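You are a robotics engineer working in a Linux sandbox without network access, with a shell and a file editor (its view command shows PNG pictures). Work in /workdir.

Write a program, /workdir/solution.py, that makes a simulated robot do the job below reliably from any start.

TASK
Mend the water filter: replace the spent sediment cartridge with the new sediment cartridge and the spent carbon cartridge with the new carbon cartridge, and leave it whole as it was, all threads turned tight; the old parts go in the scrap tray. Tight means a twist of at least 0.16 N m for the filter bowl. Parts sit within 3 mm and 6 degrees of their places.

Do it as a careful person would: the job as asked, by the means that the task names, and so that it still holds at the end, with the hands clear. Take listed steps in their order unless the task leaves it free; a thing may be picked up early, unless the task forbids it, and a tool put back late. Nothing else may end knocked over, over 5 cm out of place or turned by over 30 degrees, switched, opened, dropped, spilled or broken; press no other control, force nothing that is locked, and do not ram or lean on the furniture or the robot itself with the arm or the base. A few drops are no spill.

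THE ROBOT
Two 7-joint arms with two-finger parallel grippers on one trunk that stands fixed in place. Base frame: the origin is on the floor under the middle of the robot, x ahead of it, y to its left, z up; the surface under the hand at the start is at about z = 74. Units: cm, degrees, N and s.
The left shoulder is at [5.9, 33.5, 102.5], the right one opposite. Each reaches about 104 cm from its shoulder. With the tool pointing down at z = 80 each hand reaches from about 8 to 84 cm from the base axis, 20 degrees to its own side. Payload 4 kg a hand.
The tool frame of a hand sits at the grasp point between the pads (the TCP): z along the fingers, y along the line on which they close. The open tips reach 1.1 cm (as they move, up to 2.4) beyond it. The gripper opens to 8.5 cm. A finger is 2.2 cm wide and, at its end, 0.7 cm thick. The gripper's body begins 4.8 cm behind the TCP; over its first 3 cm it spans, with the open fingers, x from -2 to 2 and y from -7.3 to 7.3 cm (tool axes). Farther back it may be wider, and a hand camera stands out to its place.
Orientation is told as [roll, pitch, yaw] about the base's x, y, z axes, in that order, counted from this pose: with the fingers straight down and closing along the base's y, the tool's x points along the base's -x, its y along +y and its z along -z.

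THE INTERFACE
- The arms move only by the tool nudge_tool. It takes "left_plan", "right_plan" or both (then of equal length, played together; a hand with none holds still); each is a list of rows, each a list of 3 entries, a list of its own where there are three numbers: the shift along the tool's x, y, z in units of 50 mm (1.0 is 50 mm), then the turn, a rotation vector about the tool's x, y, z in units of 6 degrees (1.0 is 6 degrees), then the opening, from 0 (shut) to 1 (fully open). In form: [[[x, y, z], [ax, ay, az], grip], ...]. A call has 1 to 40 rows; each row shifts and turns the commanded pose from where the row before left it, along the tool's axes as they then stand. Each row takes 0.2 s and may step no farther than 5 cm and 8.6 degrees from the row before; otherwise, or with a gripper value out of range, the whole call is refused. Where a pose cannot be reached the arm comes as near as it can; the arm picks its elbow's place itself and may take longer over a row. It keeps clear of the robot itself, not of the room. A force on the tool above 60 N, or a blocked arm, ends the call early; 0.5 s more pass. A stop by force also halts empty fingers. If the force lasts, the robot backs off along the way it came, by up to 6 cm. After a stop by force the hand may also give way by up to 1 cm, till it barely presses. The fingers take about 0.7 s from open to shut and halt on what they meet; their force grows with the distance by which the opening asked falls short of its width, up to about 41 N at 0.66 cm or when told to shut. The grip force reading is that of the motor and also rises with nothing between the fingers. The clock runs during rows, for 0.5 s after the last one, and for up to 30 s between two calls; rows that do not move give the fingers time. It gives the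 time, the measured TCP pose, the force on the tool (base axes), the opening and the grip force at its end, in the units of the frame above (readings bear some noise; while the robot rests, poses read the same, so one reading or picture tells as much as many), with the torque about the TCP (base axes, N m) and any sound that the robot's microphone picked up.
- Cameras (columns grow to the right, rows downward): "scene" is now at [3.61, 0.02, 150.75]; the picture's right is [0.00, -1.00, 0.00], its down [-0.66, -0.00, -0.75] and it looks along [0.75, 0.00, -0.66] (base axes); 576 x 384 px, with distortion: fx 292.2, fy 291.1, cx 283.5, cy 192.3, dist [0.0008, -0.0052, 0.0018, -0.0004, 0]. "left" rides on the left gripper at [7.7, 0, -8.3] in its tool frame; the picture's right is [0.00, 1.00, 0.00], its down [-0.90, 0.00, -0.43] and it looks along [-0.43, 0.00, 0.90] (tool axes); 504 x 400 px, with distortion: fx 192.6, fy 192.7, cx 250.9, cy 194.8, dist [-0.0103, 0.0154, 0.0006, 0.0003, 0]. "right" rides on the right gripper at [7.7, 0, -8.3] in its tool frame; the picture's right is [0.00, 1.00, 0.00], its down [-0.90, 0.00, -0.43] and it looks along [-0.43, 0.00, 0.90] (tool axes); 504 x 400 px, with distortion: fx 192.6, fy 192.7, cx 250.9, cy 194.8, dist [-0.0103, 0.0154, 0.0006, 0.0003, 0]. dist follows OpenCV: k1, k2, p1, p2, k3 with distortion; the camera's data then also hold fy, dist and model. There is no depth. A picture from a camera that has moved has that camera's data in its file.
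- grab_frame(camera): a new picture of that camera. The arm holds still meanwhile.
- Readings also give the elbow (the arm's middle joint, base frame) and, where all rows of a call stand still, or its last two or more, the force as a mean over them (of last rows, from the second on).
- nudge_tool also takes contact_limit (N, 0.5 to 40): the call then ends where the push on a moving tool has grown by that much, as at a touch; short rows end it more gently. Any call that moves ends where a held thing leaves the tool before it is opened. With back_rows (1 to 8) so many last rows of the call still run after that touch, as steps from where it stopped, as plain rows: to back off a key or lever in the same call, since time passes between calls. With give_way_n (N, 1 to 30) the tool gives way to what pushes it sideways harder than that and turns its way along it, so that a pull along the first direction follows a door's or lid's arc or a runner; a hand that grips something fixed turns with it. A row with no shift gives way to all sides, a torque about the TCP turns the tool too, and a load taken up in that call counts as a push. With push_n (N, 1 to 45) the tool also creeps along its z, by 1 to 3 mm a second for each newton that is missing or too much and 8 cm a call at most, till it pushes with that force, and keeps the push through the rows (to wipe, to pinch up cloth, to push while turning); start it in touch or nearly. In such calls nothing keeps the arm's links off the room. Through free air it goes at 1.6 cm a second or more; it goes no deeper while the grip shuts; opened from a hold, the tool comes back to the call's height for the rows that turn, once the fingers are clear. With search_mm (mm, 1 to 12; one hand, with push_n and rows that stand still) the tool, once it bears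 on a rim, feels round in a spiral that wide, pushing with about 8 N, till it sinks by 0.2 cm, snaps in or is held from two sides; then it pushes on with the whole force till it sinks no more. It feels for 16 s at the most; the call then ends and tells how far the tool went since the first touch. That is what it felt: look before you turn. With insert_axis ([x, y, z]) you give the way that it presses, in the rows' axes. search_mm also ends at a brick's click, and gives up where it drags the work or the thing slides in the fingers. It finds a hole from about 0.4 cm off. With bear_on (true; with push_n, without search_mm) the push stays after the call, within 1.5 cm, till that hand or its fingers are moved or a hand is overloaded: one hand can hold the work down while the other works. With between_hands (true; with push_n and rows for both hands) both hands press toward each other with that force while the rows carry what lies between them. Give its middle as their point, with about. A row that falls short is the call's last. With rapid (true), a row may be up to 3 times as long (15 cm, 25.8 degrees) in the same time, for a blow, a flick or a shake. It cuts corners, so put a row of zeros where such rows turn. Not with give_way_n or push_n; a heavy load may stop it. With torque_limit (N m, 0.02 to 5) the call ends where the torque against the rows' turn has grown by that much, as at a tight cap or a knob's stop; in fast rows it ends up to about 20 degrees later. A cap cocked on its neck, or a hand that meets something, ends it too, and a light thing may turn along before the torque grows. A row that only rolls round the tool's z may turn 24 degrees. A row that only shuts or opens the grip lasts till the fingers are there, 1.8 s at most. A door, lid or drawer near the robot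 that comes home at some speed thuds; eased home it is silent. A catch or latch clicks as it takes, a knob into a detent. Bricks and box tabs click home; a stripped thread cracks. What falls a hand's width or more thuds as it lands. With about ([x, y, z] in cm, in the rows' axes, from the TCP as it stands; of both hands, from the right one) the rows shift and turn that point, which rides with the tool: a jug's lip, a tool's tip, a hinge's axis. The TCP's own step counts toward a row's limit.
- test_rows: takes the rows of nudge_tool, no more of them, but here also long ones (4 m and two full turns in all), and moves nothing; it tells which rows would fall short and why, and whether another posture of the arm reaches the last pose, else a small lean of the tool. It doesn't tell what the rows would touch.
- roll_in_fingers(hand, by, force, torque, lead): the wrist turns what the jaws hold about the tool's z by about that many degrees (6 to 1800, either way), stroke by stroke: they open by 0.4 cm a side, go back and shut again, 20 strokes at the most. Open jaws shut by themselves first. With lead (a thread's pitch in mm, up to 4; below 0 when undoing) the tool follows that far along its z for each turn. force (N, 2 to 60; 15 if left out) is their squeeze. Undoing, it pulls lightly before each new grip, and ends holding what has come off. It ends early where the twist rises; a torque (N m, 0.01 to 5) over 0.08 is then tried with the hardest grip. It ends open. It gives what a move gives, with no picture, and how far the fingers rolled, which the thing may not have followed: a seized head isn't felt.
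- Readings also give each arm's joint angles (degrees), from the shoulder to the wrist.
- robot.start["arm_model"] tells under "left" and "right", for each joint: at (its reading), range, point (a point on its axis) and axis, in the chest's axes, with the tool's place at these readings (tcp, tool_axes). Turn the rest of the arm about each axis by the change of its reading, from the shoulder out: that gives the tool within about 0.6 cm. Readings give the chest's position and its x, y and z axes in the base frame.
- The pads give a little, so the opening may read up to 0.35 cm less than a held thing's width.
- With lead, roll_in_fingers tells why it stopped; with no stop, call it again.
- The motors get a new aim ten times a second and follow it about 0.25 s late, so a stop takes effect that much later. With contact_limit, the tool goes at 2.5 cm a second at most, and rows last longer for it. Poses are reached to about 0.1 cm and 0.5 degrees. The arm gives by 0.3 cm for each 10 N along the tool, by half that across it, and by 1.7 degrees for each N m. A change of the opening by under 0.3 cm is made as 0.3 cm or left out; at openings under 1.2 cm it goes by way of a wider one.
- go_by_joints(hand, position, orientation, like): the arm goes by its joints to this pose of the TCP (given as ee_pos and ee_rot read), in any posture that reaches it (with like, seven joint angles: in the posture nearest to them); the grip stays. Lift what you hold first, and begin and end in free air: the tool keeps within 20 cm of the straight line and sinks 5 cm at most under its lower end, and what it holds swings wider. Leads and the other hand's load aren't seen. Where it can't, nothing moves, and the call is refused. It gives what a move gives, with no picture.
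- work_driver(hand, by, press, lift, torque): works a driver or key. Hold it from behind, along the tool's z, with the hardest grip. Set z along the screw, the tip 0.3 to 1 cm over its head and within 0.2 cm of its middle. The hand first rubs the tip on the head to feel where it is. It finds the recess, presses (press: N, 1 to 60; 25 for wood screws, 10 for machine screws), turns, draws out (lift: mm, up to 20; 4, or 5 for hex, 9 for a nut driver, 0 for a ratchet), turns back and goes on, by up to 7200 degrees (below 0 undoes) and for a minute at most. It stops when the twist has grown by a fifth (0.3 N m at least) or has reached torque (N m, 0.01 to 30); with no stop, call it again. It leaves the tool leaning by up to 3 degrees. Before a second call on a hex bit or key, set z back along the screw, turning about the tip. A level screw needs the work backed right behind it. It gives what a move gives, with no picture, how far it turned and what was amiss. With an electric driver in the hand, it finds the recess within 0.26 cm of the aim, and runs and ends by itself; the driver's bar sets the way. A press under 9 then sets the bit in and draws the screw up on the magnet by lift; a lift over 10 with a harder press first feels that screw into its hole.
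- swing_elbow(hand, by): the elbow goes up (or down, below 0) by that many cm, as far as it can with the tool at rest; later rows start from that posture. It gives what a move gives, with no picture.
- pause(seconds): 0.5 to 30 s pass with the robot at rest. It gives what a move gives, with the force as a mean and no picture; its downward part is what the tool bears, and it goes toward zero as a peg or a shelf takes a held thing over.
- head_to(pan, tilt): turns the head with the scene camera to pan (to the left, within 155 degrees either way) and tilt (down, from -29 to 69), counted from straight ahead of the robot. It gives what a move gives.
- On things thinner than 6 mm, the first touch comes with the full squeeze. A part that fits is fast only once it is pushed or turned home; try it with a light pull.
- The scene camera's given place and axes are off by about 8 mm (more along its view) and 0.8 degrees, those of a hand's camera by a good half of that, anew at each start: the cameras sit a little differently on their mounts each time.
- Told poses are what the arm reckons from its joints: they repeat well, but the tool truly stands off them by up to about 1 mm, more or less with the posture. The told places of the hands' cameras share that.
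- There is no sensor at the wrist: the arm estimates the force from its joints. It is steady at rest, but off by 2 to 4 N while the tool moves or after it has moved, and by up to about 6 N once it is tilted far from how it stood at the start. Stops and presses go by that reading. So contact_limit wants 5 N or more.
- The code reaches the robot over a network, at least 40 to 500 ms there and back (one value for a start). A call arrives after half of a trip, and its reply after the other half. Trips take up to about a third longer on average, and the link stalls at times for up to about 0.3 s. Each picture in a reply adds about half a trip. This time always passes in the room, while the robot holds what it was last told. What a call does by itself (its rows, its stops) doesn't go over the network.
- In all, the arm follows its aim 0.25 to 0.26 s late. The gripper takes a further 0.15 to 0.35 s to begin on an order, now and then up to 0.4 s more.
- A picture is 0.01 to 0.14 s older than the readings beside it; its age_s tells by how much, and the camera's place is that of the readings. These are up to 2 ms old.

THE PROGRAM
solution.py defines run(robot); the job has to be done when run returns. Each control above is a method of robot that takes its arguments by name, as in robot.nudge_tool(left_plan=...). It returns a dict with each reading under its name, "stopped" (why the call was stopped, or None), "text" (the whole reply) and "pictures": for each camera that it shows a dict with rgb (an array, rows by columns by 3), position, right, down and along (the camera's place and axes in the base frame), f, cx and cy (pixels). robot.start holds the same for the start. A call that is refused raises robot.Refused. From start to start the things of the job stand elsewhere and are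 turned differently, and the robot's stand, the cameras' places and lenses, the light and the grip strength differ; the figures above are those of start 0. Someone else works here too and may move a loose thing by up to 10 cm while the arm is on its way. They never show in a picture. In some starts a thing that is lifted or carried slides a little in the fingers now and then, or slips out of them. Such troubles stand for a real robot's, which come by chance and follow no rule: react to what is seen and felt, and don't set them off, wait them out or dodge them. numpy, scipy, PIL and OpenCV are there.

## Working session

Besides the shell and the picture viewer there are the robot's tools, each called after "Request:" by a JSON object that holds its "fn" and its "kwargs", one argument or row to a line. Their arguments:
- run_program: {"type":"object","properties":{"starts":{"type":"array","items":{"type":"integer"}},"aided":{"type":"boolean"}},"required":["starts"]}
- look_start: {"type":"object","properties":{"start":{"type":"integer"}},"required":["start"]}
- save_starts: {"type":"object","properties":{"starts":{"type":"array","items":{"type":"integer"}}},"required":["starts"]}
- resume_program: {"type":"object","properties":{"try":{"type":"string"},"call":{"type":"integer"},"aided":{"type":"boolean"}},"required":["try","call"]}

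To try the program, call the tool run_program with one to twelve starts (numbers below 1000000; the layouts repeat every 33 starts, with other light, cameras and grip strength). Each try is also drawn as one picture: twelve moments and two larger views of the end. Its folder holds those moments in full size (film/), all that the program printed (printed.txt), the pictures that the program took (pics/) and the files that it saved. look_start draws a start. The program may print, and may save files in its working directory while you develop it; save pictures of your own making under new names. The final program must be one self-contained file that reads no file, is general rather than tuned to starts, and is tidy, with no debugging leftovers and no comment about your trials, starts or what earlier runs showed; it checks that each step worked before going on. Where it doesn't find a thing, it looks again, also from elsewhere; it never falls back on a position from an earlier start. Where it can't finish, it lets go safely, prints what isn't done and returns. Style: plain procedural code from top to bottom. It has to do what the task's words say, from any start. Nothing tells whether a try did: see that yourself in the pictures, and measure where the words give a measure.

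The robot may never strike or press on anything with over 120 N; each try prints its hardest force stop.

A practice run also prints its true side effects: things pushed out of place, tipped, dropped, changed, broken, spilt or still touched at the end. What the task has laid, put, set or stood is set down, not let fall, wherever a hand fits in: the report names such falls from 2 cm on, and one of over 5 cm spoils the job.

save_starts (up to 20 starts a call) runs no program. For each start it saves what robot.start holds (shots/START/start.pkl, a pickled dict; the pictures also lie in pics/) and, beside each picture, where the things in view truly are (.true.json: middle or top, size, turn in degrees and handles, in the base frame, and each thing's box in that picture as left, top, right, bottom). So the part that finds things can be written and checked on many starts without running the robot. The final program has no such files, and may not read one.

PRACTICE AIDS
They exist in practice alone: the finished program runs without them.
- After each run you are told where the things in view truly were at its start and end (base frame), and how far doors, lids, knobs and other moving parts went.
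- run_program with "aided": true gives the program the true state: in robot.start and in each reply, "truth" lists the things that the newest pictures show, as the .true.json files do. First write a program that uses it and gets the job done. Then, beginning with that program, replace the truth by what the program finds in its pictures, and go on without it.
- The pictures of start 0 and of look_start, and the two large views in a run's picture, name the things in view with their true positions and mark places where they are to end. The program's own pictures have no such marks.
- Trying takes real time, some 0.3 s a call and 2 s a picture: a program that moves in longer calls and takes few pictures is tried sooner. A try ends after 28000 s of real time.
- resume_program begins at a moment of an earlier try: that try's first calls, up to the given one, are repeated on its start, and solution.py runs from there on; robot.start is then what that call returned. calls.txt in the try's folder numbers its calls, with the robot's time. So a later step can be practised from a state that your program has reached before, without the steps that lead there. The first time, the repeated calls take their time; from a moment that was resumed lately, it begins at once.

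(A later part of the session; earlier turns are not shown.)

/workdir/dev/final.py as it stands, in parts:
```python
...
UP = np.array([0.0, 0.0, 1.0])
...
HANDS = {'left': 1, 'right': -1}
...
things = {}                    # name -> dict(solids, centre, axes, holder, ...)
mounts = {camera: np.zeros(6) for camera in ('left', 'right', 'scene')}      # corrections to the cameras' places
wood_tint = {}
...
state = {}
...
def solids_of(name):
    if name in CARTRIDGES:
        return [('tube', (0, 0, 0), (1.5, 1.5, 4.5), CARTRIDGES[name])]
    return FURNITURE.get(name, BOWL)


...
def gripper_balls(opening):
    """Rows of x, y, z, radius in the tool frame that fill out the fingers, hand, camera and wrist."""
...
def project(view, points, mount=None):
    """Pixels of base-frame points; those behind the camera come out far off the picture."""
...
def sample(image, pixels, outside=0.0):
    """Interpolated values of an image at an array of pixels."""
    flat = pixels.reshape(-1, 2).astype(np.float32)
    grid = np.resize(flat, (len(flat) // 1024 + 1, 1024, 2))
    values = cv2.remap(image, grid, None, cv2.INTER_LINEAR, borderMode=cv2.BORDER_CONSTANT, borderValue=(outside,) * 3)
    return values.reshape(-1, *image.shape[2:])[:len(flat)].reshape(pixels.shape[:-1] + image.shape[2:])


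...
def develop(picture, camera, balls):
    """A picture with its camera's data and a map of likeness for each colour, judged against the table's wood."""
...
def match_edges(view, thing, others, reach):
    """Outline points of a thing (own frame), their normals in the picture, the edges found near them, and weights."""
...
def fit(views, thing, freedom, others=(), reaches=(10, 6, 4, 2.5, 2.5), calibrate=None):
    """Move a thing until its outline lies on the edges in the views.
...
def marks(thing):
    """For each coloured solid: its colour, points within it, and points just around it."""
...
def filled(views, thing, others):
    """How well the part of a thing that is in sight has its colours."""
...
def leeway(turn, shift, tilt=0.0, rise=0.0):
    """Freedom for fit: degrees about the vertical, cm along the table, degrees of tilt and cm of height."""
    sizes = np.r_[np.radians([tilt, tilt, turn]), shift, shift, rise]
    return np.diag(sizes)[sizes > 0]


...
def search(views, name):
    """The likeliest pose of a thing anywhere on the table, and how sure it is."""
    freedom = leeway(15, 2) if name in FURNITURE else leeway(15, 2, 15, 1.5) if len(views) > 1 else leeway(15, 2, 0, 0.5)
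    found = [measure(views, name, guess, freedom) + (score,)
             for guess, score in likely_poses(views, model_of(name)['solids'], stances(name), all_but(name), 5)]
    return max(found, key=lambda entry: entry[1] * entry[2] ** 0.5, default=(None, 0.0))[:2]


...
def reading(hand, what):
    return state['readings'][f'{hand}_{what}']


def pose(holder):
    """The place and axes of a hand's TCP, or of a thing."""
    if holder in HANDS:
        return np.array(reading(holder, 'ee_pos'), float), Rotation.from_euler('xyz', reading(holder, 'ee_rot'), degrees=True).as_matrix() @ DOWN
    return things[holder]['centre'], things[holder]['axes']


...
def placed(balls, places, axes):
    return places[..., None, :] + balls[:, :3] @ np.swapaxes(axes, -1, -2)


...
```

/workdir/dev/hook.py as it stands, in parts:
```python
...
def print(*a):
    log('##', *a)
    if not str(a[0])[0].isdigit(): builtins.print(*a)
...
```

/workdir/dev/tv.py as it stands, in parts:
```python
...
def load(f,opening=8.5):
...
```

```bash
cd /workdir; cat dev/p_4job.py; cat dev/hook.py; cat dev/ed.py; cat dev/build.sh
```

```text
# ---------------------------------------------------------------- taking and putting down

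def aim_at(plan, centre, axis):
    """Adjust a plan's pose so that the part in it has this centre and axis."""
    now = plan['axes'] @ plan['local'][1][:, 2]
    plan['axes'] = Rotation.from_rotvec(np.cross(now, axis * np.sign(now @ axis))).as_matrix() @ plan['axes']
    plan['place'] = centre - plan['axes'] @ plan['local'][0]


def above(plan, height):
    return plan['place'] + height * way_out(plan['axes']), plan['axes']


def reach_for(name, plan):
    """Bring the open fingers round a part, looking at it twice on the way down."""
    hand, thing = plan['hand'], things[name]
    arms[hand]['opening'] = plan['opening']
    travel(hand, *above(plan, plan['rise']), onward=[above(plan, -0.5)])
    for height in (6.0, 0.0):
        before = thing['centre']
        if not confirm([look(hand)], 'manifold' if mounted(name) else name):
            thing['rough'] = not mounted(name)
            raise Mishap(f'the {name} is not where it was')
        if np.linalg.norm(thing['centre'] - before) > 1.5:
            raise Mishap(f'the {name} has moved')
        aim_at(plan, thing['centre'], thing['axes'][:, 2])
        settle_at(hand, *above(plan, plan['rise'] if height else 6.0))
        short = feel_way(hand, *above(plan, height))
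        if short > (0.4 if height or mounted(name) else 1.1):
            raise Mishap(f'something is in the way to the {name}')
    if short > 0.25:
        play(hand, rows_through(hand, [(pose(hand)[0] + 0.35 * UP, plan['axes'])]))


def close_on(hand, name):
    set_opening(hand, 0)
    if abs(reading(hand, 'grip_width') - width_of(name)) > 0.5:
        things[name]['rough'] = not mounted(name)
        raise Mishap(f'the fingers missed the {name}')


def lift(name, hand):
    """Lift the part between the fingers, which have centred it; False if it is held back."""
    place, axes = pose(hand)
    thing = things[name]
    foot_down = np.copysign(1, -thing['axes'][:, 2] @ axes[:, 2])
    along = unit(thing['axes'][:, 2] @ axes * [1, 0, 1]) * (foot_down if name in CARTRIDGES else 1)
    if feel_way(hand, place + 2.2 * way_out(axes), axes) > 0.8:
        settle_at(hand, place, axes)
        return False
    thing.update(holder=hand, local=((thing['centre'] - place) @ axes * [1, 0, 1],
                                     np.column_stack([np.cross([0, 1, 0], along), [0, 1, 0], along])))
    follow_holders()
    rise(hand)
    return True


def pick(name, where):
    """Take a part so that it can be put there, or failing that, on a handier spot of the table."""
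    for things[name]['bound for'] in (where, 'table'):
        plan = plan_carry(name, things[name]['bound for'])
        if plan:
            break
    else:
        raise Mishap(f'no hand can take the {name}')
    reach_for(name, plan)
    close_on(plan['hand'], name)
    if not lift(name, plan['hand']):
        raise Mishap(f'the {name} does not come up')


def measure_in_hand(view, name):
    """See how a part sits in the fingers now, for it may have slid; False if that cannot be made out."""
    thing = things[name]
    x, y, z = pose(thing['holder'])[1].T
    turn, shift = (0.12, 0.7) if name in CARTRIDGES else (0.03, 0.5)
    freedom = np.array([np.r_[turn * y, 0, 0, 0], np.r_[0, 0, 0, shift * x], np.r_[0, 0, 0, shift * z],
                        np.r_[0, 0, 0, 0.05 * y], np.r_[0.01 * x, 0, 0, 0], np.r_[0.01 * z, 0, 0, 0]])
    best, surest = measure([view], name, thing, freedom)
    if surest < 0.75:
        for slide in (-2.5, -1.2, 0, 1.2):
            for swing in (-0.4, -0.2, 0, 0.2, 0.4):
                found, sure = measure([view], name, shifted(thing, np.r_[swing * y, slide * thing['axes'][:, 2]]), freedom)
                if sure > surest + 0.1:
                    best, surest = found, sure
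    if surest >= SURE:
        believe(name, best)
    return surest >= SURE


def hover_over_goal(name, where):
    """Bring a held part over its goal, as both are seen from there."""
    thing = things[name]
    hand = thing['holder']
    measure_in_hand(look(hand), name)
    for _ in range(4):
        plan = best_pose(hand, name, thing['local'], width_of(name) + 1.1, goals(name, where), rise_needed(name, where == 'socket'))
        if not plan:
            thing['bound for'] = 'table'
            raise Mishap(f'the {name} cannot be brought to the {where} as it is held')
        travel(hand, *above(plan, plan['rise']), onward=[above(plan, -0.5)])
        view = look(hand)
        goal = plan['place'] + plan['axes'] @ plan['local'][0]
        measure_in_hand(view, name)
        moved = np.linalg.norm(thing['local'][0] - plan['local'][0]) + 5 * np.linalg.norm(thing['local'][1] - plan['local'][1])
        if where != 'table':
            base = 'tray' if where == 'tray' else 'manifold'
            place, axes = pose(base)
            if not confirm([view], base):
                raise Mishap(f'the {base} is not where it was')
            moved += np.linalg.norm(pose(base)[0] - place) + 5 * np.linalg.norm(pose(base)[1] - axes)
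        if moved < 1.2:
            axis = plan['axes'] @ plan['local'][1][:, 2]
            plan['local'] = thing['local']
            aim_at(plan, in_socket(name)['centre'] if where == 'socket' else goal, axis)
            settle_at(hand, *above(plan, plan['rise']))
            return plan
    raise Mishap(f'the {where} or the {name} keeps moving')


def lower_into_socket(name, plan):
    """Lower a part to just over the socket's neck, look once more, and feel it home."""
    hand = plan['hand']
    if feel_way(hand, *above(plan, 2.6)) > 0.4:
        raise Mishap(f'the {name} is stopped high over its socket')
    for attempt in range(9):
        view = look(hand)
        measure_in_hand(view, name)
        if not confirm([view], 'manifold') or np.linalg.norm(in_socket(name)['centre'] - things[name]['centre']) > 5:
            raise Mishap('the manifold is not where it was')
        plan['local'] = things[name]['local']
        aim_at(plan, in_socket(name)['centre'] + 0.25 * (attempt > 1) * level(attempt * 154), UP)
        settle_at(hand, *above(plan, 2.6))
        short = feel_way(hand, *above(plan, 0), beyond=0.7)
        if -0.5 < short < (0.6 if name in CARTRIDGES else 0.3):
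            return
        play(hand, rows_through(hand, [above(plan, 2.6)], 1.5))
    things[name]['bound for'] = 'table'
    raise Mishap(f'the {name} does not go home')


def put(name):
    """Put the held part where it is bound for, let go, and see that it stays."""
    thing = things[name]
    hand, where = thing['holder'], thing['bound for']
    plan = hover_over_goal(name, where)
    if where == 'socket':
        lower_into_socket(name, plan)
    elif feel_way(hand, *above(plan, 0), beyond=1.2) > (1.5 if where == 'tray' else 0.5):
        state['bad spots'].append(thing['centre'])
        raise Mishap(f'something is under the {name}')
    thing.update(holder=None, rough=True)
    set_opening(hand, plan['opening'])
    rise(hand)
    views = [look(hand)]
    if where == 'socket':
        confirm_mounted(views, name)
    else:
        confirm(views, name)


# ---------------------------------------------------------------- the bowls' threads

def twist_rows(hand, degrees, step, pitch=0.0):
    """Rows that turn the tool about the vertical, clockwise from above, sinking by pitch for each turn."""
    axes = pose(hand)[1]
    axis = UP if axes[2, 2] < -0.998 else -axes[2]
    angles = np.linspace(0, degrees, int(abs(degrees) / step) + 2)
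    shifts = np.diff(np.outer(angles * pitch / 360, axis).round(2), axis=0)
    turns = np.diff(np.outer(angles, axis).round(1), axis=0)
    return [row(hand, shift, turn) for shift, turn in zip(shifts, turns)]


def room_to_twist(hand, name, way):
    """How many degrees the tool can turn about the vertical, clockwise (way 1) or back (-1)."""
    place, axes = pose(hand)
    angles = np.arange(0, 312, 4.0)
    places, turned = np.tile(place, (len(angles), 1)), turn_about(UP, -way * angles) @ axes
    span, bend, _, _ = posture(hand, places, turned)
    free = (way * rolls_along(hand, places, turned) < 156) & (span < max(span[0] + 0.2, MAX_SPAN - 1.5)) & (bend < 112)
    free &= clearance(gripper_balls(6.0), places, turned, obstacles(name, places)) > 0.2
    room = angles[max(np.argmin(np.append(free, False)) - 1, 0)]
    while room > 10 and not within_reach(hand, twist_rows(hand, way * room, 20)):
        room *= 0.8
    return room


def twist_borne(hand):
    """Let go of the bowl; returns the twist that the fingers bore, free of the reading's offset."""
    gripping = command('pause', seconds=0.5)[f'{hand}_ft_torque'][2]
    set_opening(hand, 5.9)
    return abs(gripping - command('pause', seconds=0.5)[f'{hand}_ft_torque'][2])


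def wind_back(hand, name, way):
    """Turn the open hand back and grip the bowl anew; returns the length of the stroke that can follow."""
    upright = pose(hand)[1][2, 2] < -0.998
    play(hand, twist_rows(hand, -way * room_to_twist(hand, name, -way), 23.5 if upright else 8))
    stroke = room_to_twist(hand, name, way)
    if stroke < 30:
        raise Mishap(f'there is no room to turn the {name}')
    close_on(hand, name)
    return stroke


def raise_bowl(name, degrees):
    """Note that a bowl has been turned clockwise by so much."""
    things[name]['turned'] += degrees
    mount(name, BOWL_HOME + np.clip(THREAD - things[name]['turned'], 0, THREAD + 200) * PITCH / 360)


def unscrew(name):
    """Undo a bowl and lift it off."""
    bowl = things[name]
    plan = plan_turning(name)
    hand = plan['hand']
    reach_for(name, plan)
    bowl['tight'] = False
    for _ in range(30):
        stroke = min(wind_back(hand, name, -1), max(bowl['turned'] + 110, 20))
        play(hand, twist_rows(hand, -stroke, 8, PITCH))
        raise_bowl(name, -stroke)
        if bowl['turned'] < -100:
            if lift(name, hand):
                bowl.update({'turned': 0.0, 'cocked': False, 'bound for': 'table'})
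                return
            raise_bowl(name, 300)
        if twist_borne(hand) > 0.2:
            raise_bowl(name, stroke)
    raise Mishap(f'the {name} does not come off')


def tighten(name):
    """Screw a bowl down, slowly near its seat, until the fingers bear the twist that is asked."""
    bowl = things[name]
    plan = plan_turning(name)
    hand = plan['hand']
    reach_for(name, plan)
    stroke = 0
    while bowl['turned'] < THREAD + 700:
        if stroke < 15:
            stroke = wind_back(hand, name, 1)
        elif arms[hand]['opening']:
            close_on(hand, name)
        ahead = THREAD - 50 - bowl['turned']
        degrees, step, limit = (min(stroke, ahead), 8, 0.55) if ahead > 5 else (min(stroke, 39), 1, 0.35)
        before, torque = pose(hand)[1], reading(hand, 'ft_torque')[2]
        stopped = play(hand, twist_rows(hand, degrees, step, PITCH), torque_limit=limit)
        if stopped:
            degrees += wrapped(-heading_of((pose(hand)[1] @ before.T)[:, 0]) - degrees + 150) - 150
        raise_bowl(name, degrees)
        stroke -= degrees
        if (stopped or stroke < 15 or abs(reading(hand, 'ft_torque')[2] - torque) > 0.2) and twist_borne(hand) >= TIGHT:
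            break
    else:
        bowl['cocked'] = True
        raise Mishap(f'the {name} turns without getting tight')
    rise(hand)
    views = [look(hand)]
    confirm(views, 'manifold')
    home = in_socket(name, BOWL_HOME)
    found, sure = measure(views, name, home, leeway(0, 0.05, 0, 0.7))
    if bowl['turned'] < THREAD / 2 and (sure < SURE or found['centre'][2] - home['centre'][2] > 0.4):
        bowl['cocked'] = True
        raise Mishap(f'the {name} went tight before it was down')
    bowl.update(tight=True, turned=THREAD)
    mount(name, BOWL_HOME)


# ---------------------------------------------------------------- the job

def next_step():
    """What is to be done next, by what is known of the things: (words, function, arguments), or None."""
    if not state['oriented']:
        return 'find the filter', get_bearings, ()
    for name in filter(None, map(load_of, HANDS)):
        return f"put the {name} down ({things[name]['bound for']})", put, (name,)
    for name, thing in things.items():
        if thing['rough'] and name != 'leaflet':
            return f'look at the {name}', inspect, (name,)
    for kind in SOCKETS:
        bowl, spent, new = f'{kind} bowl', f'spent {kind}', f'new {kind}'
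        if mounted(bowl) and (not mounted(new) or things[bowl]['cocked']):
            return f'unscrew the {bowl}', unscrew, (bowl,)
        if not in_tray(spent):
            return f'take the {spent} cartridge', pick, (spent, 'tray')
        if not mounted(new):
            return f'take the {new} cartridge', pick, (new, 'socket')
        if not mounted(bowl):
            return f'take the {bowl}', pick, (bowl, 'socket')
        if not things[bowl]['tight']:
            return f'tighten the {bowl}', tighten, (bowl,)
    if not state['checked']:
        return 'look the work over', check_work, ()
    return None


def check_work():
    survey()
    state['checked'] = True


def recover():
    """Free the hands from what they do not carry, and look at the table anew."""
    for hand in HANDS:
        if not load_of(hand) and arms[hand]['opening'] < 1:
            set_opening(hand, max(reading(hand, 'grip_width') + 1.6, 4.0))
    survey()


def let_go_safely():
    """Set down whatever is still held, and take the hands away."""
    for hand in HANDS:
        name = load_of(hand)
        try:
            if name:
                things[name]['bound for'] = 'table'
                put(name)
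        except Mishap:
            place, axes = pose(hand)
            things[name]['holder'] = None
            feel_way(hand, place - (place[2] - TABLE) * UP, axes)
            set_opening(hand, FULL_OPENING)
        park(hand)


def report():
    for kind in SOCKETS:
        for done, words in ((in_tray(f'spent {kind}'), f'the spent {kind} cartridge is not in the scrap tray'),
                            (mounted(f'new {kind}'), f'the new {kind} cartridge is not in its socket'),
                            (things[f'{kind} bowl']['tight'], f'the {kind} bowl is not screwed on tight')):
            if not done:
                print('Not done:', words)


def set_up(robot):
    """Read the arms' sizes, and list the things as yet far off the table."""
    state.update({'robot': robot, 'readings': robot.start, 'oriented': False, 'checked': False, 'setbacks': 0,
                  'bad spots': [], 'dice': np.random.default_rng(0)})
    for hand in HANDS:
        model = robot.start['arm_model'][hand]
        joints = np.array([model['point'][1], model['point'][3], model['point'][5], model['tcp']])
        arms[hand] = dict(shoulder=joints[0] @ np.array(robot.start['chest axes']) + robot.start['chest position'],
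                          lengths=np.linalg.norm(np.diff(joints, axis=0), axis=1), easy=list(model['at'][:4]),
                          roll_sign=np.sign(np.dot(model['axis'][6], model['tool_axes'][2])), opening=FULL_OPENING, calibrated=False)
    for name in [*FURNITURE, *CARTRIDGES, 'sediment bowl', 'carbon bowl']:
        things[name] = new_thing(solids_of(name), [0, 500, TABLE], turn_about(UP, -90))
    things['leaflet'].update(centre=np.array([0, 500, TABLE + 13.2]), axes=turn_about(UP, -90) @ turn_about([1, 0, 0], 60))
    for kind in SOCKETS:
        mount(f'spent {kind}')
        mount(f'{kind} bowl', BOWL_HOME)
        things[f'{kind} bowl'].update(turned=THREAD, tight=True, cocked=False)


def run(robot):
    set_up(robot)
    command('head_to', pan=0, tilt=53)
    unsettled = True
    for _ in range(90):
        try:
            if unsettled:
                recover()
                unsettled = False
            step = next_step()
            if not step:
                break
            words, action, arguments = step
            print(f"{state['readings']['time_s']:.0f} s: {words}")
            action(*arguments)
            if action in (put, tighten):
                state['setbacks'] = 0
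        except Mishap as mishap:
            print('   ', mishap)
            unsettled = True
            state['setbacks'] += 1
            if state['setbacks'] > 7:
                break
    try:
        let_go_safely()
    except Mishap as mishap:
        print('   ', mishap)
    report()


# ---- dev hook
import pickle, time, builtins, traceback
np.set_printoptions(precision=2, suppress=True, linewidth=170)
LOG = open('log.txt', 'w'); DEV = dict(n=0, calls=0, truth=[], views=[])
def log(*a):
    builtins.print(f"[{DEV['calls']}|{state['readings']['time_s']:.0f}]", *a, file=LOG); LOG.flush()
def print(*a):
    log('##', *a)
    if not str(a[0])[0].isdigit(): builtins.print(*a)
def truth_of(name, c):
    key = {'manifold': 'filter manifold', 'tray': 'scrap'}.get(name, 'filter bowl' if 'bowl' in name else name + ' cartridge')
    l = [t for t in DEV['truth'] if t['name'] == key]
    return min(l, key=lambda t: np.linalg.norm(np.array(t.get('centre', t.get('top'))) - c)) if l else None
def off(name, th):
    c = th['centre'] + (4.88 * th['axes'][:, 2] if 'bowl' in name else 3.1 * UP if name == 'manifold' else 0.4 * UP if name == 'tray' else 0)
    t = truth_of(name, c)
    return f"err {c - t.get('centre', t.get('top'))} tilt {np.degrees(np.arccos(min(1, abs(th['axes'][2, 2])))):.0f}/{t.get('tilt')}" if t else ''
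_command = command
def command(control, **k):
    DEV['calls'] += 1
    r = _command(control, **k)
    if 'pictures' in r and r['pictures'] and r.get('truth'): DEV['truth'] = r['truth']
    if control == 'grab_frame': DEV['pic'] = r['pictures'][k['camera']]
    if control == 'test_rows' and 'fall short' in r['text']: log('   test:', r['text'][:130])
    if control == 'go_by_joints': log('   JOINTS', k['hand'])
    snd = [l for l in r['text'].split('\n') if 'sound' in l.lower() or 'heard' in l]
    if snd: log('   SOUND', snd)
    if control == 'nudge_tool' and (r['stopped'] or 'torque_limit' in k):
        h = 'left' if 'left_plan' in k else 'right'; log('   stop:', (r['stopped'] or '')[:40], r[h + '_ee_pos'], 'F', r[h + '_force'], 'Tz', r[h + '_ft_torque'][2], 'w', r[h + '_grip_width'], len(k[h + '_plan']))
    return r
_look = look
def look(cam):
    v = _look(cam); DEV['n'] += 1; v['n'] = DEV['n']
    cv2.imwrite(f"v{v['n']:03d}.jpg", DEV['pic']['rgb'][..., ::-1], [1, 97])
    pickle.dump(dict(pic={k: x for k, x in DEV['pic'].items() if k != 'rgb'}, cam=cam, truth=DEV['truth'], things=things, mounts=mounts, tint=wood_tint, arms=arms,
                     readings={k: x for k, x in state['readings'].items() if k not in ('pictures', 'arm_model')}), open(f"v{v['n']:03d}.pkl", 'wb'))
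    return v
_measure = measure
def measure(views, name, guess, freedom, **o):
    f, s = _measure(views, name, guess, freedom, **o)
    if not DEV.get('quiet'): log(f"   v{views[-1]['n']} {views[0]['camera'][0]} {name} {s:.2f} d{f['centre'] - guess['centre']}", off(name, f))
    return f, s
_search = search
def search(views, name):
    DEV['quiet'] = True; f, s = _search(views, name); DEV['quiet'] = False
    log(f"   v{views[-1]['n']} {views[0]['camera'][0]} SEARCH {name} {s:.2f}", f and f['centre'], f and off(name, f)); return f, s
def dplan(p):
    return f"{p['hand']} c{p['cost']:.1f} slant{np.degrees(np.arctan2(-p['local'][1][0,2],-p['local'][1][2,2])):.0f} lean{np.degrees(np.arccos(-p['axes'][2,2])):.0f} y{np.degrees(p['axes'][2,1]):.0f} o{p['opening']:.1f} r{p['rise']:.0f} {p['place']} post{np.array(posture(p['hand'],p['place'],p['axes'])).round()}"
_reach_for = reach_for
def reach_for(name, plan):
    log('   plan', dplan(plan)); _reach_for(name, plan); log('   at', pose(plan['hand'])[0] - plan['place'], reading(plan['hand'], 'joint angles'))
_hover = hover_over_goal
def hover_over_goal(name, where):
    p = _hover(name, where); log('   drop', dplan(p), reading(p['hand'], 'joint angles')[4:]); return p
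_feel = feel_way
def feel_way(hand, place, axes, beyond=0.0):
    s = _feel(hand, place, axes, beyond)
    if beyond or abs(s) > 0.2: log(f'   feel short {s:.2f}')
    return s
_borne = twist_borne
def twist_borne(hand):
    t = _borne(hand); log(f'   borne {t:.2f}', [round(x['turned']) for x in things.values() if 'turned' in x]); return t
_run = run
def run(robot):
    t0 = time.process_time()
    try: _run(robot)
    except Exception: log(traceback.format_exc()); builtins.print(traceback.format_exc()[-600:])
    builtins.print('end', state['readings']['time_s'], 'cpu', round(time.process_time() - t0))
import glob
def rep(a,b,n=1):
    hits=[f for f in sorted(glob.glob('/workdir/dev/p_*.py')) if a in open(f).read()]
    assert hits, 'not found: '+a[:70]
    for f in hits:
        s=open(f).read(); assert n==0 or (len(hits)==1 and s.count(a)==1), 'many: '+a[:70]
        open(f,'w').write(s.replace(a,b))
def func(name,text):
    for f in sorted(glob.glob('/workdir/dev/p_*.py')):
        s=open(f).read(); k='\ndef '+name+'('
        if k in s:
            a=s.index(k)+1; b=s.find('\n\n\n',a); b=len(s) if b<0 else b+3
            open(f,'w').write(s[:a]+(text.strip('\n')+('\n\n\n' if b<len(s) or s.endswith('\n\n\n') else '\n') if text else '')+s[b:]); return
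    raise Exception('no func '+name)
cd /workdir/dev; cat p_0head.py p_1see.py p_2arm.py p_3plan.py p_4job.py > final.py; cat final.py "$@" > ../solution.py; wc -l final.py
```

```bash
cd /workdir/dev; sh build.sh hook.py; python -c "import ast;ast.parse(open('../solution.py').read())"; cat tv.py; cat mont.py; nproc; free -g
```

```text
1389 final.py
exec(open('/workdir/dev/final.py').read())
import pickle,glob,time,re
np.set_printoptions(precision=2,suppress=True,linewidth=170)
def load(f,opening=8.5):
    d=pickle.load(open(f,'rb')); p=d['pic']; n=f.split('/')[-1]
    cam='scene' if p['rgb'].shape[1]==576 else d.get('cam') or ('left' if n[0]=='l' or n=='s1.pkl' else 'right')
    if cam=='scene': balls=np.array([[0,0,-100,1.]])
    else:
        A=np.array([p['right'],p['down'],p['along']]); C=np.array([[0,1,0],[-.9027,0,-.4303],[-.4303,0,.9027]])
        R=A.T@C; t=p['position']-R@[7.7,0,-8.3]; b=gripper_balls(opening); balls=np.c_[b[:,:3]@R.T+t,b[:,3]]
    v=develop(p,cam,balls); v['truth']=d['truth']; v['name']=f
    return v
def draw(v,ths,sc=2):
    im=cv2.resize((v['rgb']*(0.6+0.4*v['free'][...,None]))[...,::-1].astype(np.uint8),None,fx=sc,fy=sc,interpolation=cv2.INTER_CUBIC)
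    for th in ths:
        m=match_edges(v,th,[o for o in ths if o is not th],2.5)
        if not m: continue
        px=project(v,m[0]@th['axes'].T+th['centre'])
        for a,e,w in zip(px,m[2],m[3]):
            ok=np.linalg.norm(a-e)<1.3 and w>0.15
            cv2.circle(im,tuple(np.round((a+.5)*sc-.5).astype(int)),1,(0,255,0) if ok else (0,0,255),-1)
    return im
FLAT=np.array([[0,0,0.3,0,0,0],[0,0,0,3,0,0],[0,0,0,0,3,0]],float)
def lift(solids,dx,dz): return [(s,tuple(np.array(c)+[dx,0,dz]),h,None if k=='glass' else k) for s,c,h,k in solids]
def true(v,name): 
    l=[t for t in v['truth'] if t['name']==name]; return l[0] if l else None
def true_manifold(v):
    t=true(v,'filter manifold'); return new_thing(MANIFOLD+lift(BOWL,-5.5,4.6)+lift(BOWL,5.5,4.6),[*t['centre'][:2],74],turn_about(UP,t['yaw']))

def taxis(t): return turn_about(UP,t['yaw'])@turn_about([1,0,0],t['tilt'])@UP
WHOLE=MANIFOLD+lift(BOWL,-5.5,4.6)+lift(BOWL,5.5,4.6)
import sys,cv2,numpy as np
# usage: mont.py out cols scale files...
out,cols,sc=sys.argv[1],int(sys.argv[2]),float(sys.argv[3])
ims=[]
for f in sys.argv[4:]:
    im=cv2.imread(f); im=cv2.resize(im,(int(504*sc),int(400*sc)),interpolation=cv2.INTER_CUBIC if sc>1 else cv2.INTER_AREA)
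    cv2.putText(im,f.split('/')[-1][:-4],(4,16),0,0.55,(0,255,255),1); ims.append(im)
while len(ims)%cols: ims.append(np.zeros_like(ims[0]))
cv2.imwrite(out,np.vstack([np.hstack(ims[i:i+cols]) for i in range(0,len(ims),cols)]))
2
               total        used        free      shared  buff/cache   available
Mem:               3           0           3           0           0           3
Swap:              0           0           0
```

Request:
{"fn": "run_program", "kwargs": {
  "starts": [4,16,27],
  "aided": true
}}

```text
start 4: the program ran to its end; ended at 286 s after 176 calls; force stops 0; side effects: none; picture: runs/013_start4/film.png
truly, at the start (base frame, cm): filter manifold middle [54.0, 3.9, 77.1], turned -84.0 degrees; new sediment cartridge middle [58.9, -31.9, 75.5], turned 129.0 degrees; new carbon cartridge middle [68.2, -29.3, 78.5], turned 147.0 degrees; filter bowl middle [53.5, 9.4, 83.5], turned -84.0 degrees; filter bowl middle [54.5, -1.5, 83.5], turned -84.0 degrees; spent sediment cartridge middle [53.5, 9.4, 82.9], turned -84.0 degrees; spent carbon cartridge middle [54.5, -1.5, 82.9], turned -84.0 degrees; scrap top [67.8, 35.3, 74.4], turned -81.0 degrees; cartridge board middle [66.1, -20.0, 74.7], turned -78.0 degrees
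truly, at the end (base frame, cm): filter manifold middle [54.0, 3.9, 77.1], turned -84.0 degrees; new sediment cartridge middle [58.9, -31.9, 75.5], turned 129.0 degrees; new carbon cartridge middle [68.2, -29.3, 78.5], turned 147.0 degrees; filter bowl middle [53.5, 9.4, 83.5], turned -84.0 degrees; filter bowl middle [54.5, -1.5, 83.5], turned -84.0 degrees; spent sediment cartridge middle [53.5, 9.4, 82.9], turned -84.0 degrees; spent carbon cartridge middle [54.5, -1.5, 82.9], turned -84.0 degrees; scrap top [67.8, 35.3, 74.4], turned -81.0 degrees; scrap tray middle [67.8, 35.3, 75.7], turned -81.0 degrees
    the right camera did not get three like views of the manifold
    the right camera did not get three like views of the manifold
    the right camera did not get three like views of the manifold
    the right camera did not get three like views of the manifold
    the right camera did not get three like views of the manifold
    the right camera did not get three like views of the manifold
    the right camera did not get three like views of the manifold
    the right camera did not get three like views of the manifold
Not done: the spent sediment cartridge is not in the scrap tray
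Not done: the new sediment cartridge is not in its socket
Not done: the spent carbon cartridge is not in the scrap tray
Not done: the new carbon cartridge is not in its socket
end 286.0 cpu 49

start 16: the program ran to its end; ended at 477 s after 258 calls; force stops 0; side effects: none; picture: runs/013_start16/film.png
truly, at the start (base frame, cm): filter manifold middle [65.4, 10.3, 77.1], turned -25.0 degrees; new sediment cartridge middle [73.6, -9.6, 79.3], turned -110.0 degrees; new carbon cartridge middle [80.7, -28.5, 75.5], turned 32.0 degrees; filter bowl middle [60.4, 12.6, 83.5], turned -25.0 degrees; filter bowl middle [70.4, 7.9, 83.5], turned -25.0 degrees; spent sediment cartridge middle [60.4, 12.6, 82.9], turned -25.0 degrees; spent carbon cartridge middle [70.4, 7.9, 82.9], turned -25.0 degrees; scrap top [77.6, 39.1, 74.4], turned -103.0 degrees; cartridge board middle [75.4, -15.6, 74.7], turned -105.0 degrees
truly, at the end (base frame, cm): filter manifold middle [65.4, 10.3, 77.1], turned -25.0 degrees; new sediment cartridge middle [73.6, -9.6, 79.3], turned -110.0 degrees; new carbon cartridge middle [80.7, -28.5, 75.5], turned 32.0 degrees; filter bowl middle [60.4, 12.6, 83.5], turned -25.0 degrees; filter bowl middle [70.4, 7.9, 83.5], turned -25.0 degrees; spent sediment cartridge middle [60.4, 12.6, 82.9], turned -25.0 degrees; spent carbon cartridge middle [70.4, 7.9, 82.9], turned -25.0 degrees; scrap top [77.6, 39.1, 74.4], turned -103.0 degrees
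    the manifold is nowhere to be seen
    the manifold is nowhere to be seen
    the right camera did not get three like views of the manifold
    the right camera did not get three like views of the manifold
    the right camera did not get three like views of the manifold
    the right camera did not get three like views of the manifold
    the right camera did not get three like views of the manifold
    the right camera did not get three like views of the manifold
Not done: the spent sediment cartridge is not in the scrap tray
Not done: the new sediment cartridge is not in its socket
Not done: the spent carbon cartridge is not in the scrap tray
Not done: the new carbon cartridge is not in its socket
end 477.1 cpu 76

start 27: the program ran to its end; ended at 1016 s after 593 calls; force stops 0; side effects: none; picture: runs/013_start27/film.png
truly, at the start (base frame, cm): filter manifold middle [53.8, -9.6, 77.1], turned -91.0 degrees; new sediment cartridge middle [67.8, -36.4, 75.5], turned 92.0 degrees; new carbon cartridge middle [61.6, -42.8, 79.3], turned 173.0 degrees; filter bowl middle [53.9, -4.1, 83.5], turned -91.0 degrees; filter bowl middle [53.7, -15.1, 83.5], turned -91.0 degrees; spent sediment cartridge middle [53.9, -4.1, 82.9], turned -91.0 degrees; spent carbon cartridge middle [53.7, -15.1, 82.9], turned -91.0 degrees; scrap top [62.0, 17.0, 74.4], turned -90.0 degrees; cartridge board middle [58.0, -36.0, 74.7], turned -90.0 degrees; scrap tray middle [62.0, 17.0, 75.7], turned -90.0 degrees; water filter leaflet middle [81.8, -8.5, 87.3], turned -89.0 degrees
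truly, at the end (base frame, cm): filter manifold middle [53.8, -9.6, 77.1], turned -91.0 degrees; new sediment cartridge middle [67.8, -36.4, 75.5], turned 92.0 degrees; new carbon cartridge middle [61.6, -42.8, 79.3], turned 173.0 degrees; filter bowl middle [53.9, -4.1, 83.5], turned -91.0 degrees; filter bowl middle [53.7, -15.1, 83.5], turned -91.0 degrees; spent sediment cartridge middle [53.9, -4.1, 82.9], turned -91.0 degrees; spent carbon cartridge middle [53.7, -15.1, 82.9], turned -91.0 degrees; scrap top [62.0, 17.0, 74.4], turned -90.0 degrees; cartridge board middle [58.0, -36.0, 74.7], turned -90.0 degrees
    the manifold is nowhere to be seen
    the manifold is nowhere to be seen
    the manifold is nowhere to be seen
    the manifold is nowhere to be seen
    the manifold is nowhere to be seen
    the manifold is nowhere to be seen
    the manifold is nowhere to be seen
    the manifold is nowhere to be seen
Not done: the spent sediment cartridge is not in the scrap tray
Not done: the new sediment cartridge is not in its socket
Not done: the spent carbon cartridge is not in the scrap tray
Not done: the new carbon cartridge is not in its socket
end 1016.2 cpu 157
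```

```bash
cd /workdir/runs; for s in 4 16 27; do echo == $s; head -24 013_start$s/log.txt | cut -c1-170; done; cd ../dev; python mont.py /tmp/m.png 3 1 ../runs/013_start4/v00[2-7].jpg ../runs/013_start27/v00[2-4].jpg
```

```text
== 4
[6|7]    v1 s leaflet 0.00 d[0. 0. 0.] 
[6|7]    v1 s SEARCH leaflet 0.54 [84.65  1.04 87.2 ] 
[6|7]    v1 s manifold 0.00 d[0. 0. 0.] err [-54.  496.1   0. ] tilt 0/0
[6|7]    v1 s SEARCH manifold 0.62 [54.1   2.72 74.  ] err [ 0.1  -1.18  0.  ] tilt 0/0
[6|7]    v1 s tray 0.00 d[0. 0. 0.] err [-67.8 464.7   0. ] tilt 0/None
[6|7]    v1 s SEARCH tray 0.91 [68.12 34.35 74.  ] err [ 0.32 -0.95  0.  ] tilt 0/None
[6|7]    v1 s new sediment 0.00 d[0. 0. 0.] err [-58.9 531.9  -1.5] tilt 0/90
[6|7]    v1 s SEARCH new sediment 0.98 [ 59.49 -33.66  75.55] err [ 0.59 -1.76  0.05] tilt 90/90
[6|7]    v1 s new carbon 0.00 d[0. 0. 0.] err [-68.2 529.3  -4.5] tilt 0/0
[6|7]    v1 s SEARCH new carbon 0.98 [ 71.13 -32.28  75.8 ] err [ 2.93 -2.98 -2.7 ] tilt 90/0
[6|7] ## 7 s: find the filter
[15|20]    v4 l SEARCH manifold 0.44 [53.98  3.96 74.  ] err [-0.02  0.06  0.  ] tilt 0/0
[15|20]    v4 l manifold 0.74 d[ 0.07 -0.01  0.  ] err [0.05 0.05 0.  ] tilt 0/0
[26|38]    v7 r SEARCH manifold 0.33 [54.38  3.66 74.  ] err [ 0.38 -0.24  0.  ] tilt 0/0
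[26|38]    v7 r manifold 0.68 d[-0.45  0.36  0.  ] err [-0.07  0.11  0.  ] tilt 0/0
[34|53]    v9 l SEARCH manifold 0.65 [54.04  3.96 74.  ] err [0.04 0.06 0.  ] tilt 0/0
[34|53] ##     the right camera did not get three like views of the manifold
[37|58]    v10 s leaflet 0.53 d[ 2.26 -0.37  0.  ] 
[37|58]    v10 s SEARCH leaflet 0.56 [83.    1.26 87.2 ] 
[37|58]    v10 s manifold 0.63 d[ 0.06 -1.23  0.  ] err [ 0.1  -1.17  0.  ] tilt 0/0
[37|58]    v10 s SEARCH manifold 0.64 [54.1   2.72 74.  ] err [ 0.1  -1.18  0.  ] tilt 0/0
[37|58]    v10 s tray 0.93 d[ 0.03 -0.06  0.  ] err [ 0.35 -1.01  0.  ] tilt 0/None
[37|58]    v10 s SEARCH tray 0.93 [68.13 34.29 74.  ] err [ 0.33 -1.01  0.  ] tilt 0/None
[37|58]    v10 s new sediment 1.00 d[ 0.05 -0.02  0.  ] err [ 0.64 -1.77  0.  ] tilt 90/90
== 16
[6|8]    v1 s leaflet 0.00 d[0. 0. 0.] 
[6|8]    v1 s SEARCH leaflet 0.78 [97.96 15.21 87.2 ] 
[6|8]    v1 s manifold 0.00 d[0. 0. 0.] err [-65.4 489.7   0. ] tilt 0/0
[6|8]    v1 s SEARCH manifold 0.59 [65.52 11.84 74.  ] err [0.12 1.54 0.  ] tilt 0/0
[6|8]    v1 s tray 0.00 d[0. 0. 0.] err [-77.6 460.9   0. ] tilt 0/None
[6|8]    v1 s SEARCH tray 0.99 [77.97 41.56 74.  ] err [0.37 2.46 0.  ] tilt 0/None
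[6|8]    v1 s new sediment 0.00 d[0. 0. 0.] err [-73.6 509.6  -5.3] tilt 0/0
[6|8]    v1 s SEARCH new sediment 0.83 [78.57 -9.13 75.6 ] err [ 4.97  0.47 -3.7 ] tilt 90/0
[6|8]    v1 s new carbon 0.00 d[0. 0. 0.] err [-80.7 528.5  -1.5] tilt 0/90
[6|8]    v1 s SEARCH new carbon 0.98 [ 80.73 -26.85  75.62] err [0.03 1.65 0.12] tilt 90/90
[6|8] ## 8 s: find the filter
[15|23]    v4 l SEARCH manifold 0.31 [65.39 10.17 74.  ] err [-0.01 -0.13  0.  ] tilt 0/0
[15|23]    v4 l manifold 0.68 d[0.02 0.07 0.  ] err [ 0.01 -0.06  0.  ] tilt 0/0
[21|34]    v6 l SEARCH manifold 0.38 [65.88 10.45 74.  ] err [0.48 0.15 0.  ] tilt 0/0
[29|49]    v8 r SEARCH manifold 0.38 [65.9  10.41 74.  ] err [0.5  0.11 0.  ] tilt 0/0
[35|60]    v10 r SEARCH manifold 0.02 [ 44.8  -20.83  74.  ] err [-20.6  -31.13   0.  ] tilt 0/0
[41|70]    v12 r SEARCH manifold 0.53 [65.52  9.59 74.  ] err [ 0.12 -0.71  0.  ] tilt 0/0
[47|81]    v14 r SEARCH manifold 0.48 [65.75 10.43 74.  ] err [0.35 0.13 0.  ] tilt 0/0
[55|96]    v16 l SEARCH manifold 0.49 [65.83 10.86 74.  ] err [0.43 0.56 0.  ] tilt 0/0
[61|106]    v18 l SEARCH manifold 0.51 [64.88 10.95 74.  ] err [-0.52  0.65  0.  ] tilt 0/0
[61|106] ##     the manifold is nowhere to be seen
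[64|111]    v19 s leaflet 0.79 d[0.09 0.02 0.  ] 
[64|111]    v19 s SEARCH leaflet 0.78 [97.96 15.22 87.2 ] 
[64|111]    v19 s manifold 0.58 d[ 0. -0.  0.] err [0.12 1.54 0.  ] tilt 0/0
== 27
[6|7]    v1 s leaflet 0.00 d[0. 0. 0.] 
[6|7]    v1 s SEARCH leaflet 0.54 [80.15 -7.96 87.2 ] 
[6|7]    v1 s manifold 0.00 d[0. 0. 0.] err [-53.8 509.6   0. ] tilt 0/0
[6|7]    v1 s SEARCH manifold 0.63 [53.67 -9.42 74.  ] err [-0.13  0.18  0.  ] tilt 0/0
[6|7]    v1 s tray 0.00 d[0. 0. 0.] err [-62. 483.   0.] tilt 0/None
[6|7]    v1 s SEARCH tray 0.96 [62.09 17.57 74.  ] err [0.09 0.57 0.  ] tilt 0/None
[6|7]    v1 s new sediment 0.00 d[0. 0. 0.] err [-67.8 536.4  -1.5] tilt 0/90
[6|7]    v1 s SEARCH new sediment 0.97 [ 68.36 -36.77  75.66] err [ 0.56 -0.37  0.16] tilt 90/90
[6|7]    v1 s new carbon 0.00 d[0. 0. 0.] err [-61.6 542.8  -5.3] tilt 0/0
[6|7]    v1 s SEARCH new carbon 1.00 [ 65.29 -45.61  75.85] err [ 3.69 -2.81 -3.45] tilt 90/0
[6|7] ## 7 s: find the filter
[15|22]    v4 l SEARCH manifold 0.37 [54.15 -9.33 74.  ] err [0.35 0.27 0.  ] tilt 0/0
[15|22]    v4 l manifold 0.67 d[-0.28 -0.38  0.  ] err [ 0.07 -0.11  0.  ] tilt 0/0
[23|39]    v6 r SEARCH manifold 0.44 [54.12 -9.5  74.  ] err [0.32 0.1  0.  ] tilt 0/0
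[29|48]    v8 r SEARCH manifold 0.46 [53.94 -9.43 74.  ] err [0.14 0.17 0.  ] tilt 0/0
[35|60]    v10 r SEARCH manifold 0.46 [53.87 -9.29 74.  ] err [0.07 0.31 0.  ] tilt 0/0
[41|69]    v12 r SEARCH manifold 0.45 [53.91  1.45 74.  ] err [ 0.11 11.05  0.  ] tilt 0/0
[47|80]    v14 r SEARCH manifold 0.61 [53.92 -9.4  74.  ] err [0.12 0.2  0.  ] tilt 0/0
[53|90]    v16 r SEARCH manifold 0.42 [54.  -9.5 74. ] err [0.2 0.1 0. ] tilt 0/0
[61|104]    v18 l SEARCH manifold 0.38 [86.62  1.8  74.  ] err [32.82 11.4   0.  ] tilt 0/0
[67|114]    v20 l SEARCH manifold 0.45 [60.94 -2.06 74.  ] err [7.14 7.54 0.  ] tilt 0/0
[67|114] ##     the manifold is nowhere to be seen
[70|118]    v21 s leaflet 0.54 d[0.01 0.03 0.  ] 
[70|118]    v21 s SEARCH leaflet 0.65 [77.26 -8.26 87.2 ] 
```

View /tmp/m.png

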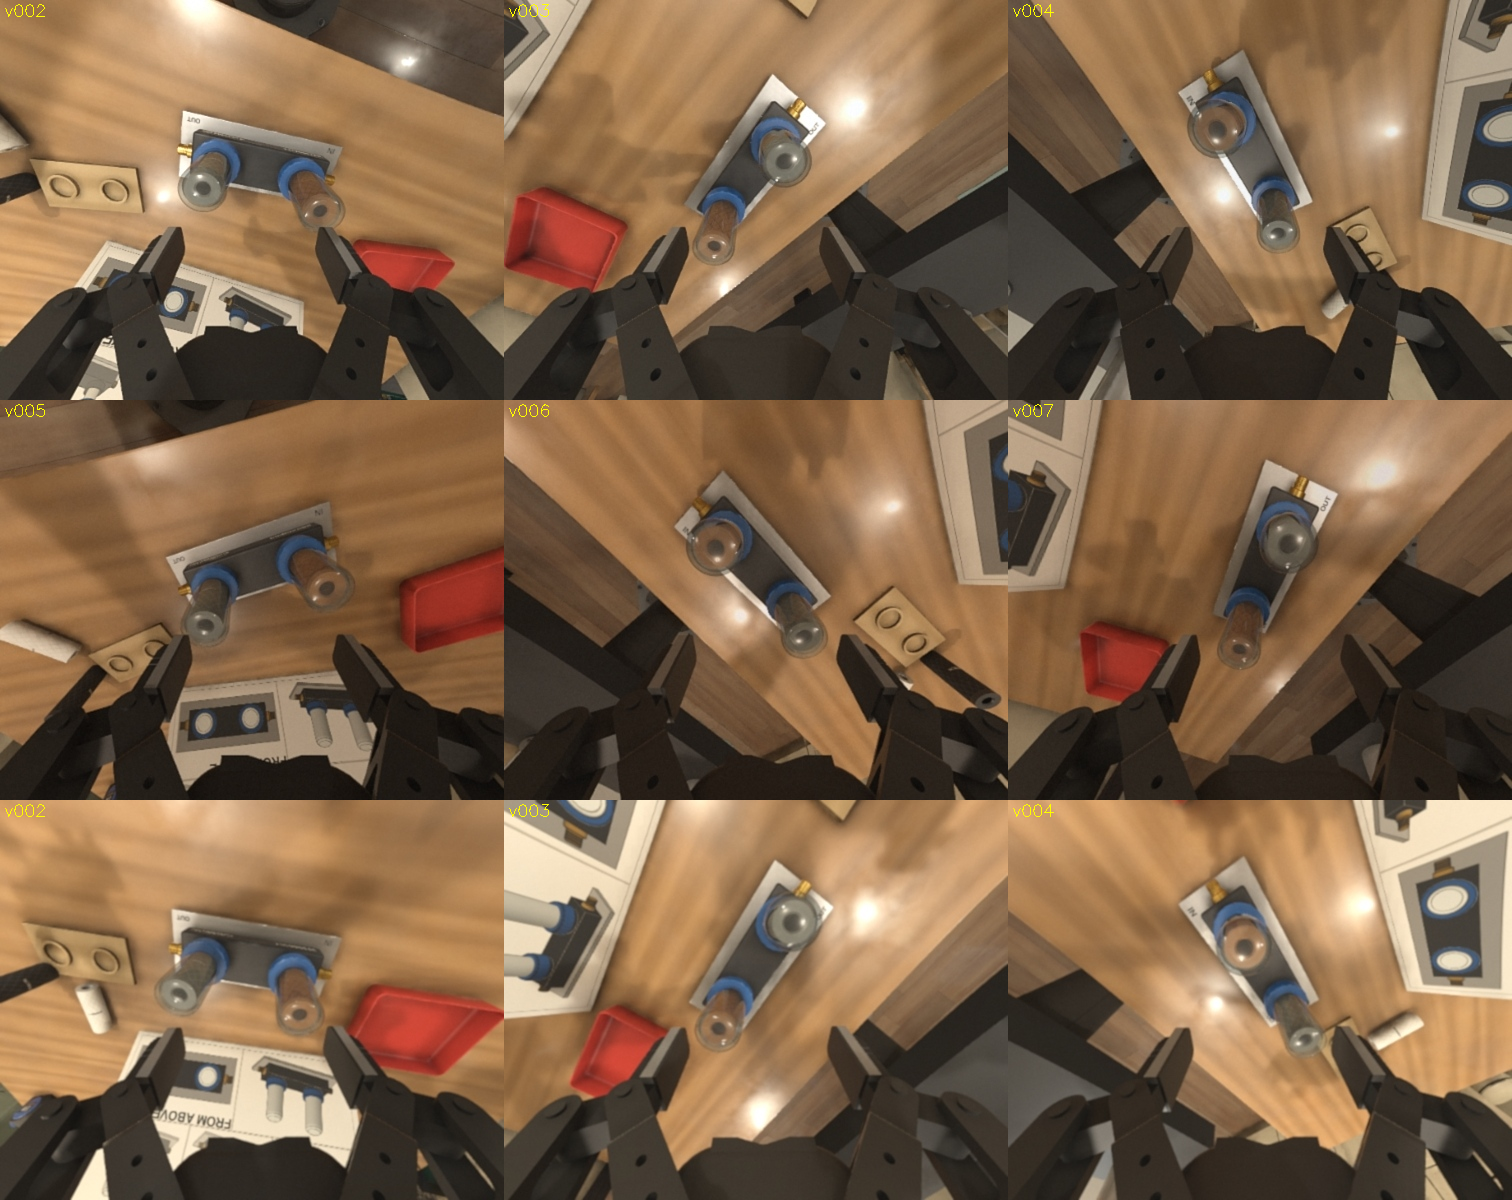

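```bash
cd /workdir/dev; cat > rv.py <<'E'
# replay of logged views
exec(open('/workdir/dev/final.py').read())
import pickle,glob,time,re,sys
np.set_printoptions(precision=2,suppress=True,linewidth=170)
def restore(run,n):
    d=pickle.load(open(f'/workdir/runs/{run}/v{n:03d}.pkl','rb'))
    for a,k in ((things,'things'),(mounts,'mounts'),(arms,'arms')): a.clear(); a.update(d[k])
    for nm,t in things.items(): t['solids']=solids_of(nm)
    state.update(readings=d['readings'],setbacks=0,dice=np.random.default_rng(0)); state['bad spots']=[]
    return d
def view(run,n,keep_tint=True):
    d=restore(run,n)
    if keep_tint: wood_tint.clear(); wood_tint.update(d['tint'])
    p=dict(d['pic'],rgb=cv2.imread(f'/workdir/runs/{run}/v{n:03d}.jpg')[...,::-1].copy())
    balls=[(gripper_balls(reading(h,'grip_width')),h) for h in HANDS]
    v=develop(p,d['cam'],np.vstack([np.column_stack([placed(b,*pose(h)),b[:,3]]) for b,h in balls])); v['truth']=d['truth']; v['n']=n
    return v
def draw(v,th,others=(),sc=2,crop=None):
    im=cv2.resize((v['rgb']*(0.6+0.4*v['free'][...,None]))[...,::-1].astype(np.uint8),None,fx=sc,fy=sc,interpolation=cv2.INTER_CUBIC)
    m=match_edges(v,th,list(others),2.5)
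    if m:
        px=project(v,m[0]@th['axes'].T+th['centre'])
        for a,nn,e,w in zip(px,*m[1:]):
            near=np.linalg.norm(a-e)<1.3
            cv2.circle(im,tuple(np.round((a+.5)*sc-.5).astype(int)),2,(0,255,0) if near and w>0.15 else (0,255,255) if near else (0,0,255),-1)
    if crop:
        c=(project(v,th['centre']+(4*UP if len(th['solids'])>2 else 0))*sc).astype(int); im=np.pad(im,((crop,crop),(crop,crop),(0,0))); c=np.clip(c,0,[im.shape[1]-2*crop,im.shape[0]-2*crop]); im=im[c[1]:c[1]+2*crop,c[0]:c[0]+2*crop].copy()
    cv2.putText(im,str(v['n']),(4,16),0,0.55,(0,255,255),1)
    return im
def sheet(ims,cols,out='/tmp/m.png'):
    ims=list(ims)
    while len(ims)%cols: ims.append(np.zeros_like(ims[0]))
    cv2.imwrite(out,np.vstack([np.hstack(ims[i:i+cols]) for i in range(0,len(ims),cols)]))
def true(v,name): 
    l=[t for t in v['truth'] if t['name']==name]; return l[0] if l else None
E
cat > a1.py <<'E'
exec(open('rv.py').read())
ims=[]
for run,ns in (('013_start4',(5,6,7)),('013_start27',(2,3,4)),('013_start16',(2,3,4))):
    vs=[view(run,n) for n in ns]
    g,s=search(vs,'manifold')
    f,share,c=fit(vs,g,leeway(10,2),[],calibrate=vs[0]['camera'],reaches=(12,8,6,4,3,2.5,2.5))
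    print(run,s,share,c,filled(vs,f,[]),mounts[vs[0]['camera']], wood_tint)
    for col,w,_ in marks(f): print('  ',col,np.mean([sample(v['maps'][col],project(v,w)).mean() for v in vs]).round(2),end='')
    print()
    ims+=[draw(v,f,sc=2.5,crop=250) for v in vs]
sheet(ims,3)
E
python a1.py
```

```text
013_start4 0.33647598387620975 0.8989247311827957 465 0.48280895 [-0.    0.   -0.    0.57  0.1  -0.38] {'scene': array([ 0.21, -0.59], dtype=float32), 'left': array([ 0.27, -0.68], dtype=float32), 'right': array([ 0.33, -0.79], dtype=float32)}
   steel 0.67   dark 0.55   blue 0.35   blue 0.36
013_start27 0.36669058202375593 0.926829268292683 451 0.46403116 [ 0.01 -0.   -0.    0.12 -0.2  -0.42] {'scene': array([ 0.28, -0.65], dtype=float32), 'left': array([ 0.28, -0.69], dtype=float32)}
   steel 0.7   dark 0.55   blue 0.28   blue 0.33
013_start16 0.3225749404875787 0.9343544857768052 457 0.45999715 [-0.   -0.   -0.   -0.31 -0.14  0.99] {'scene': array([ 0.32, -0.71], dtype=float32), 'left': array([ 0.27, -0.65], dtype=float32)}
   steel 0.68   dark 0.58   blue 0.3   blue 0.28
```

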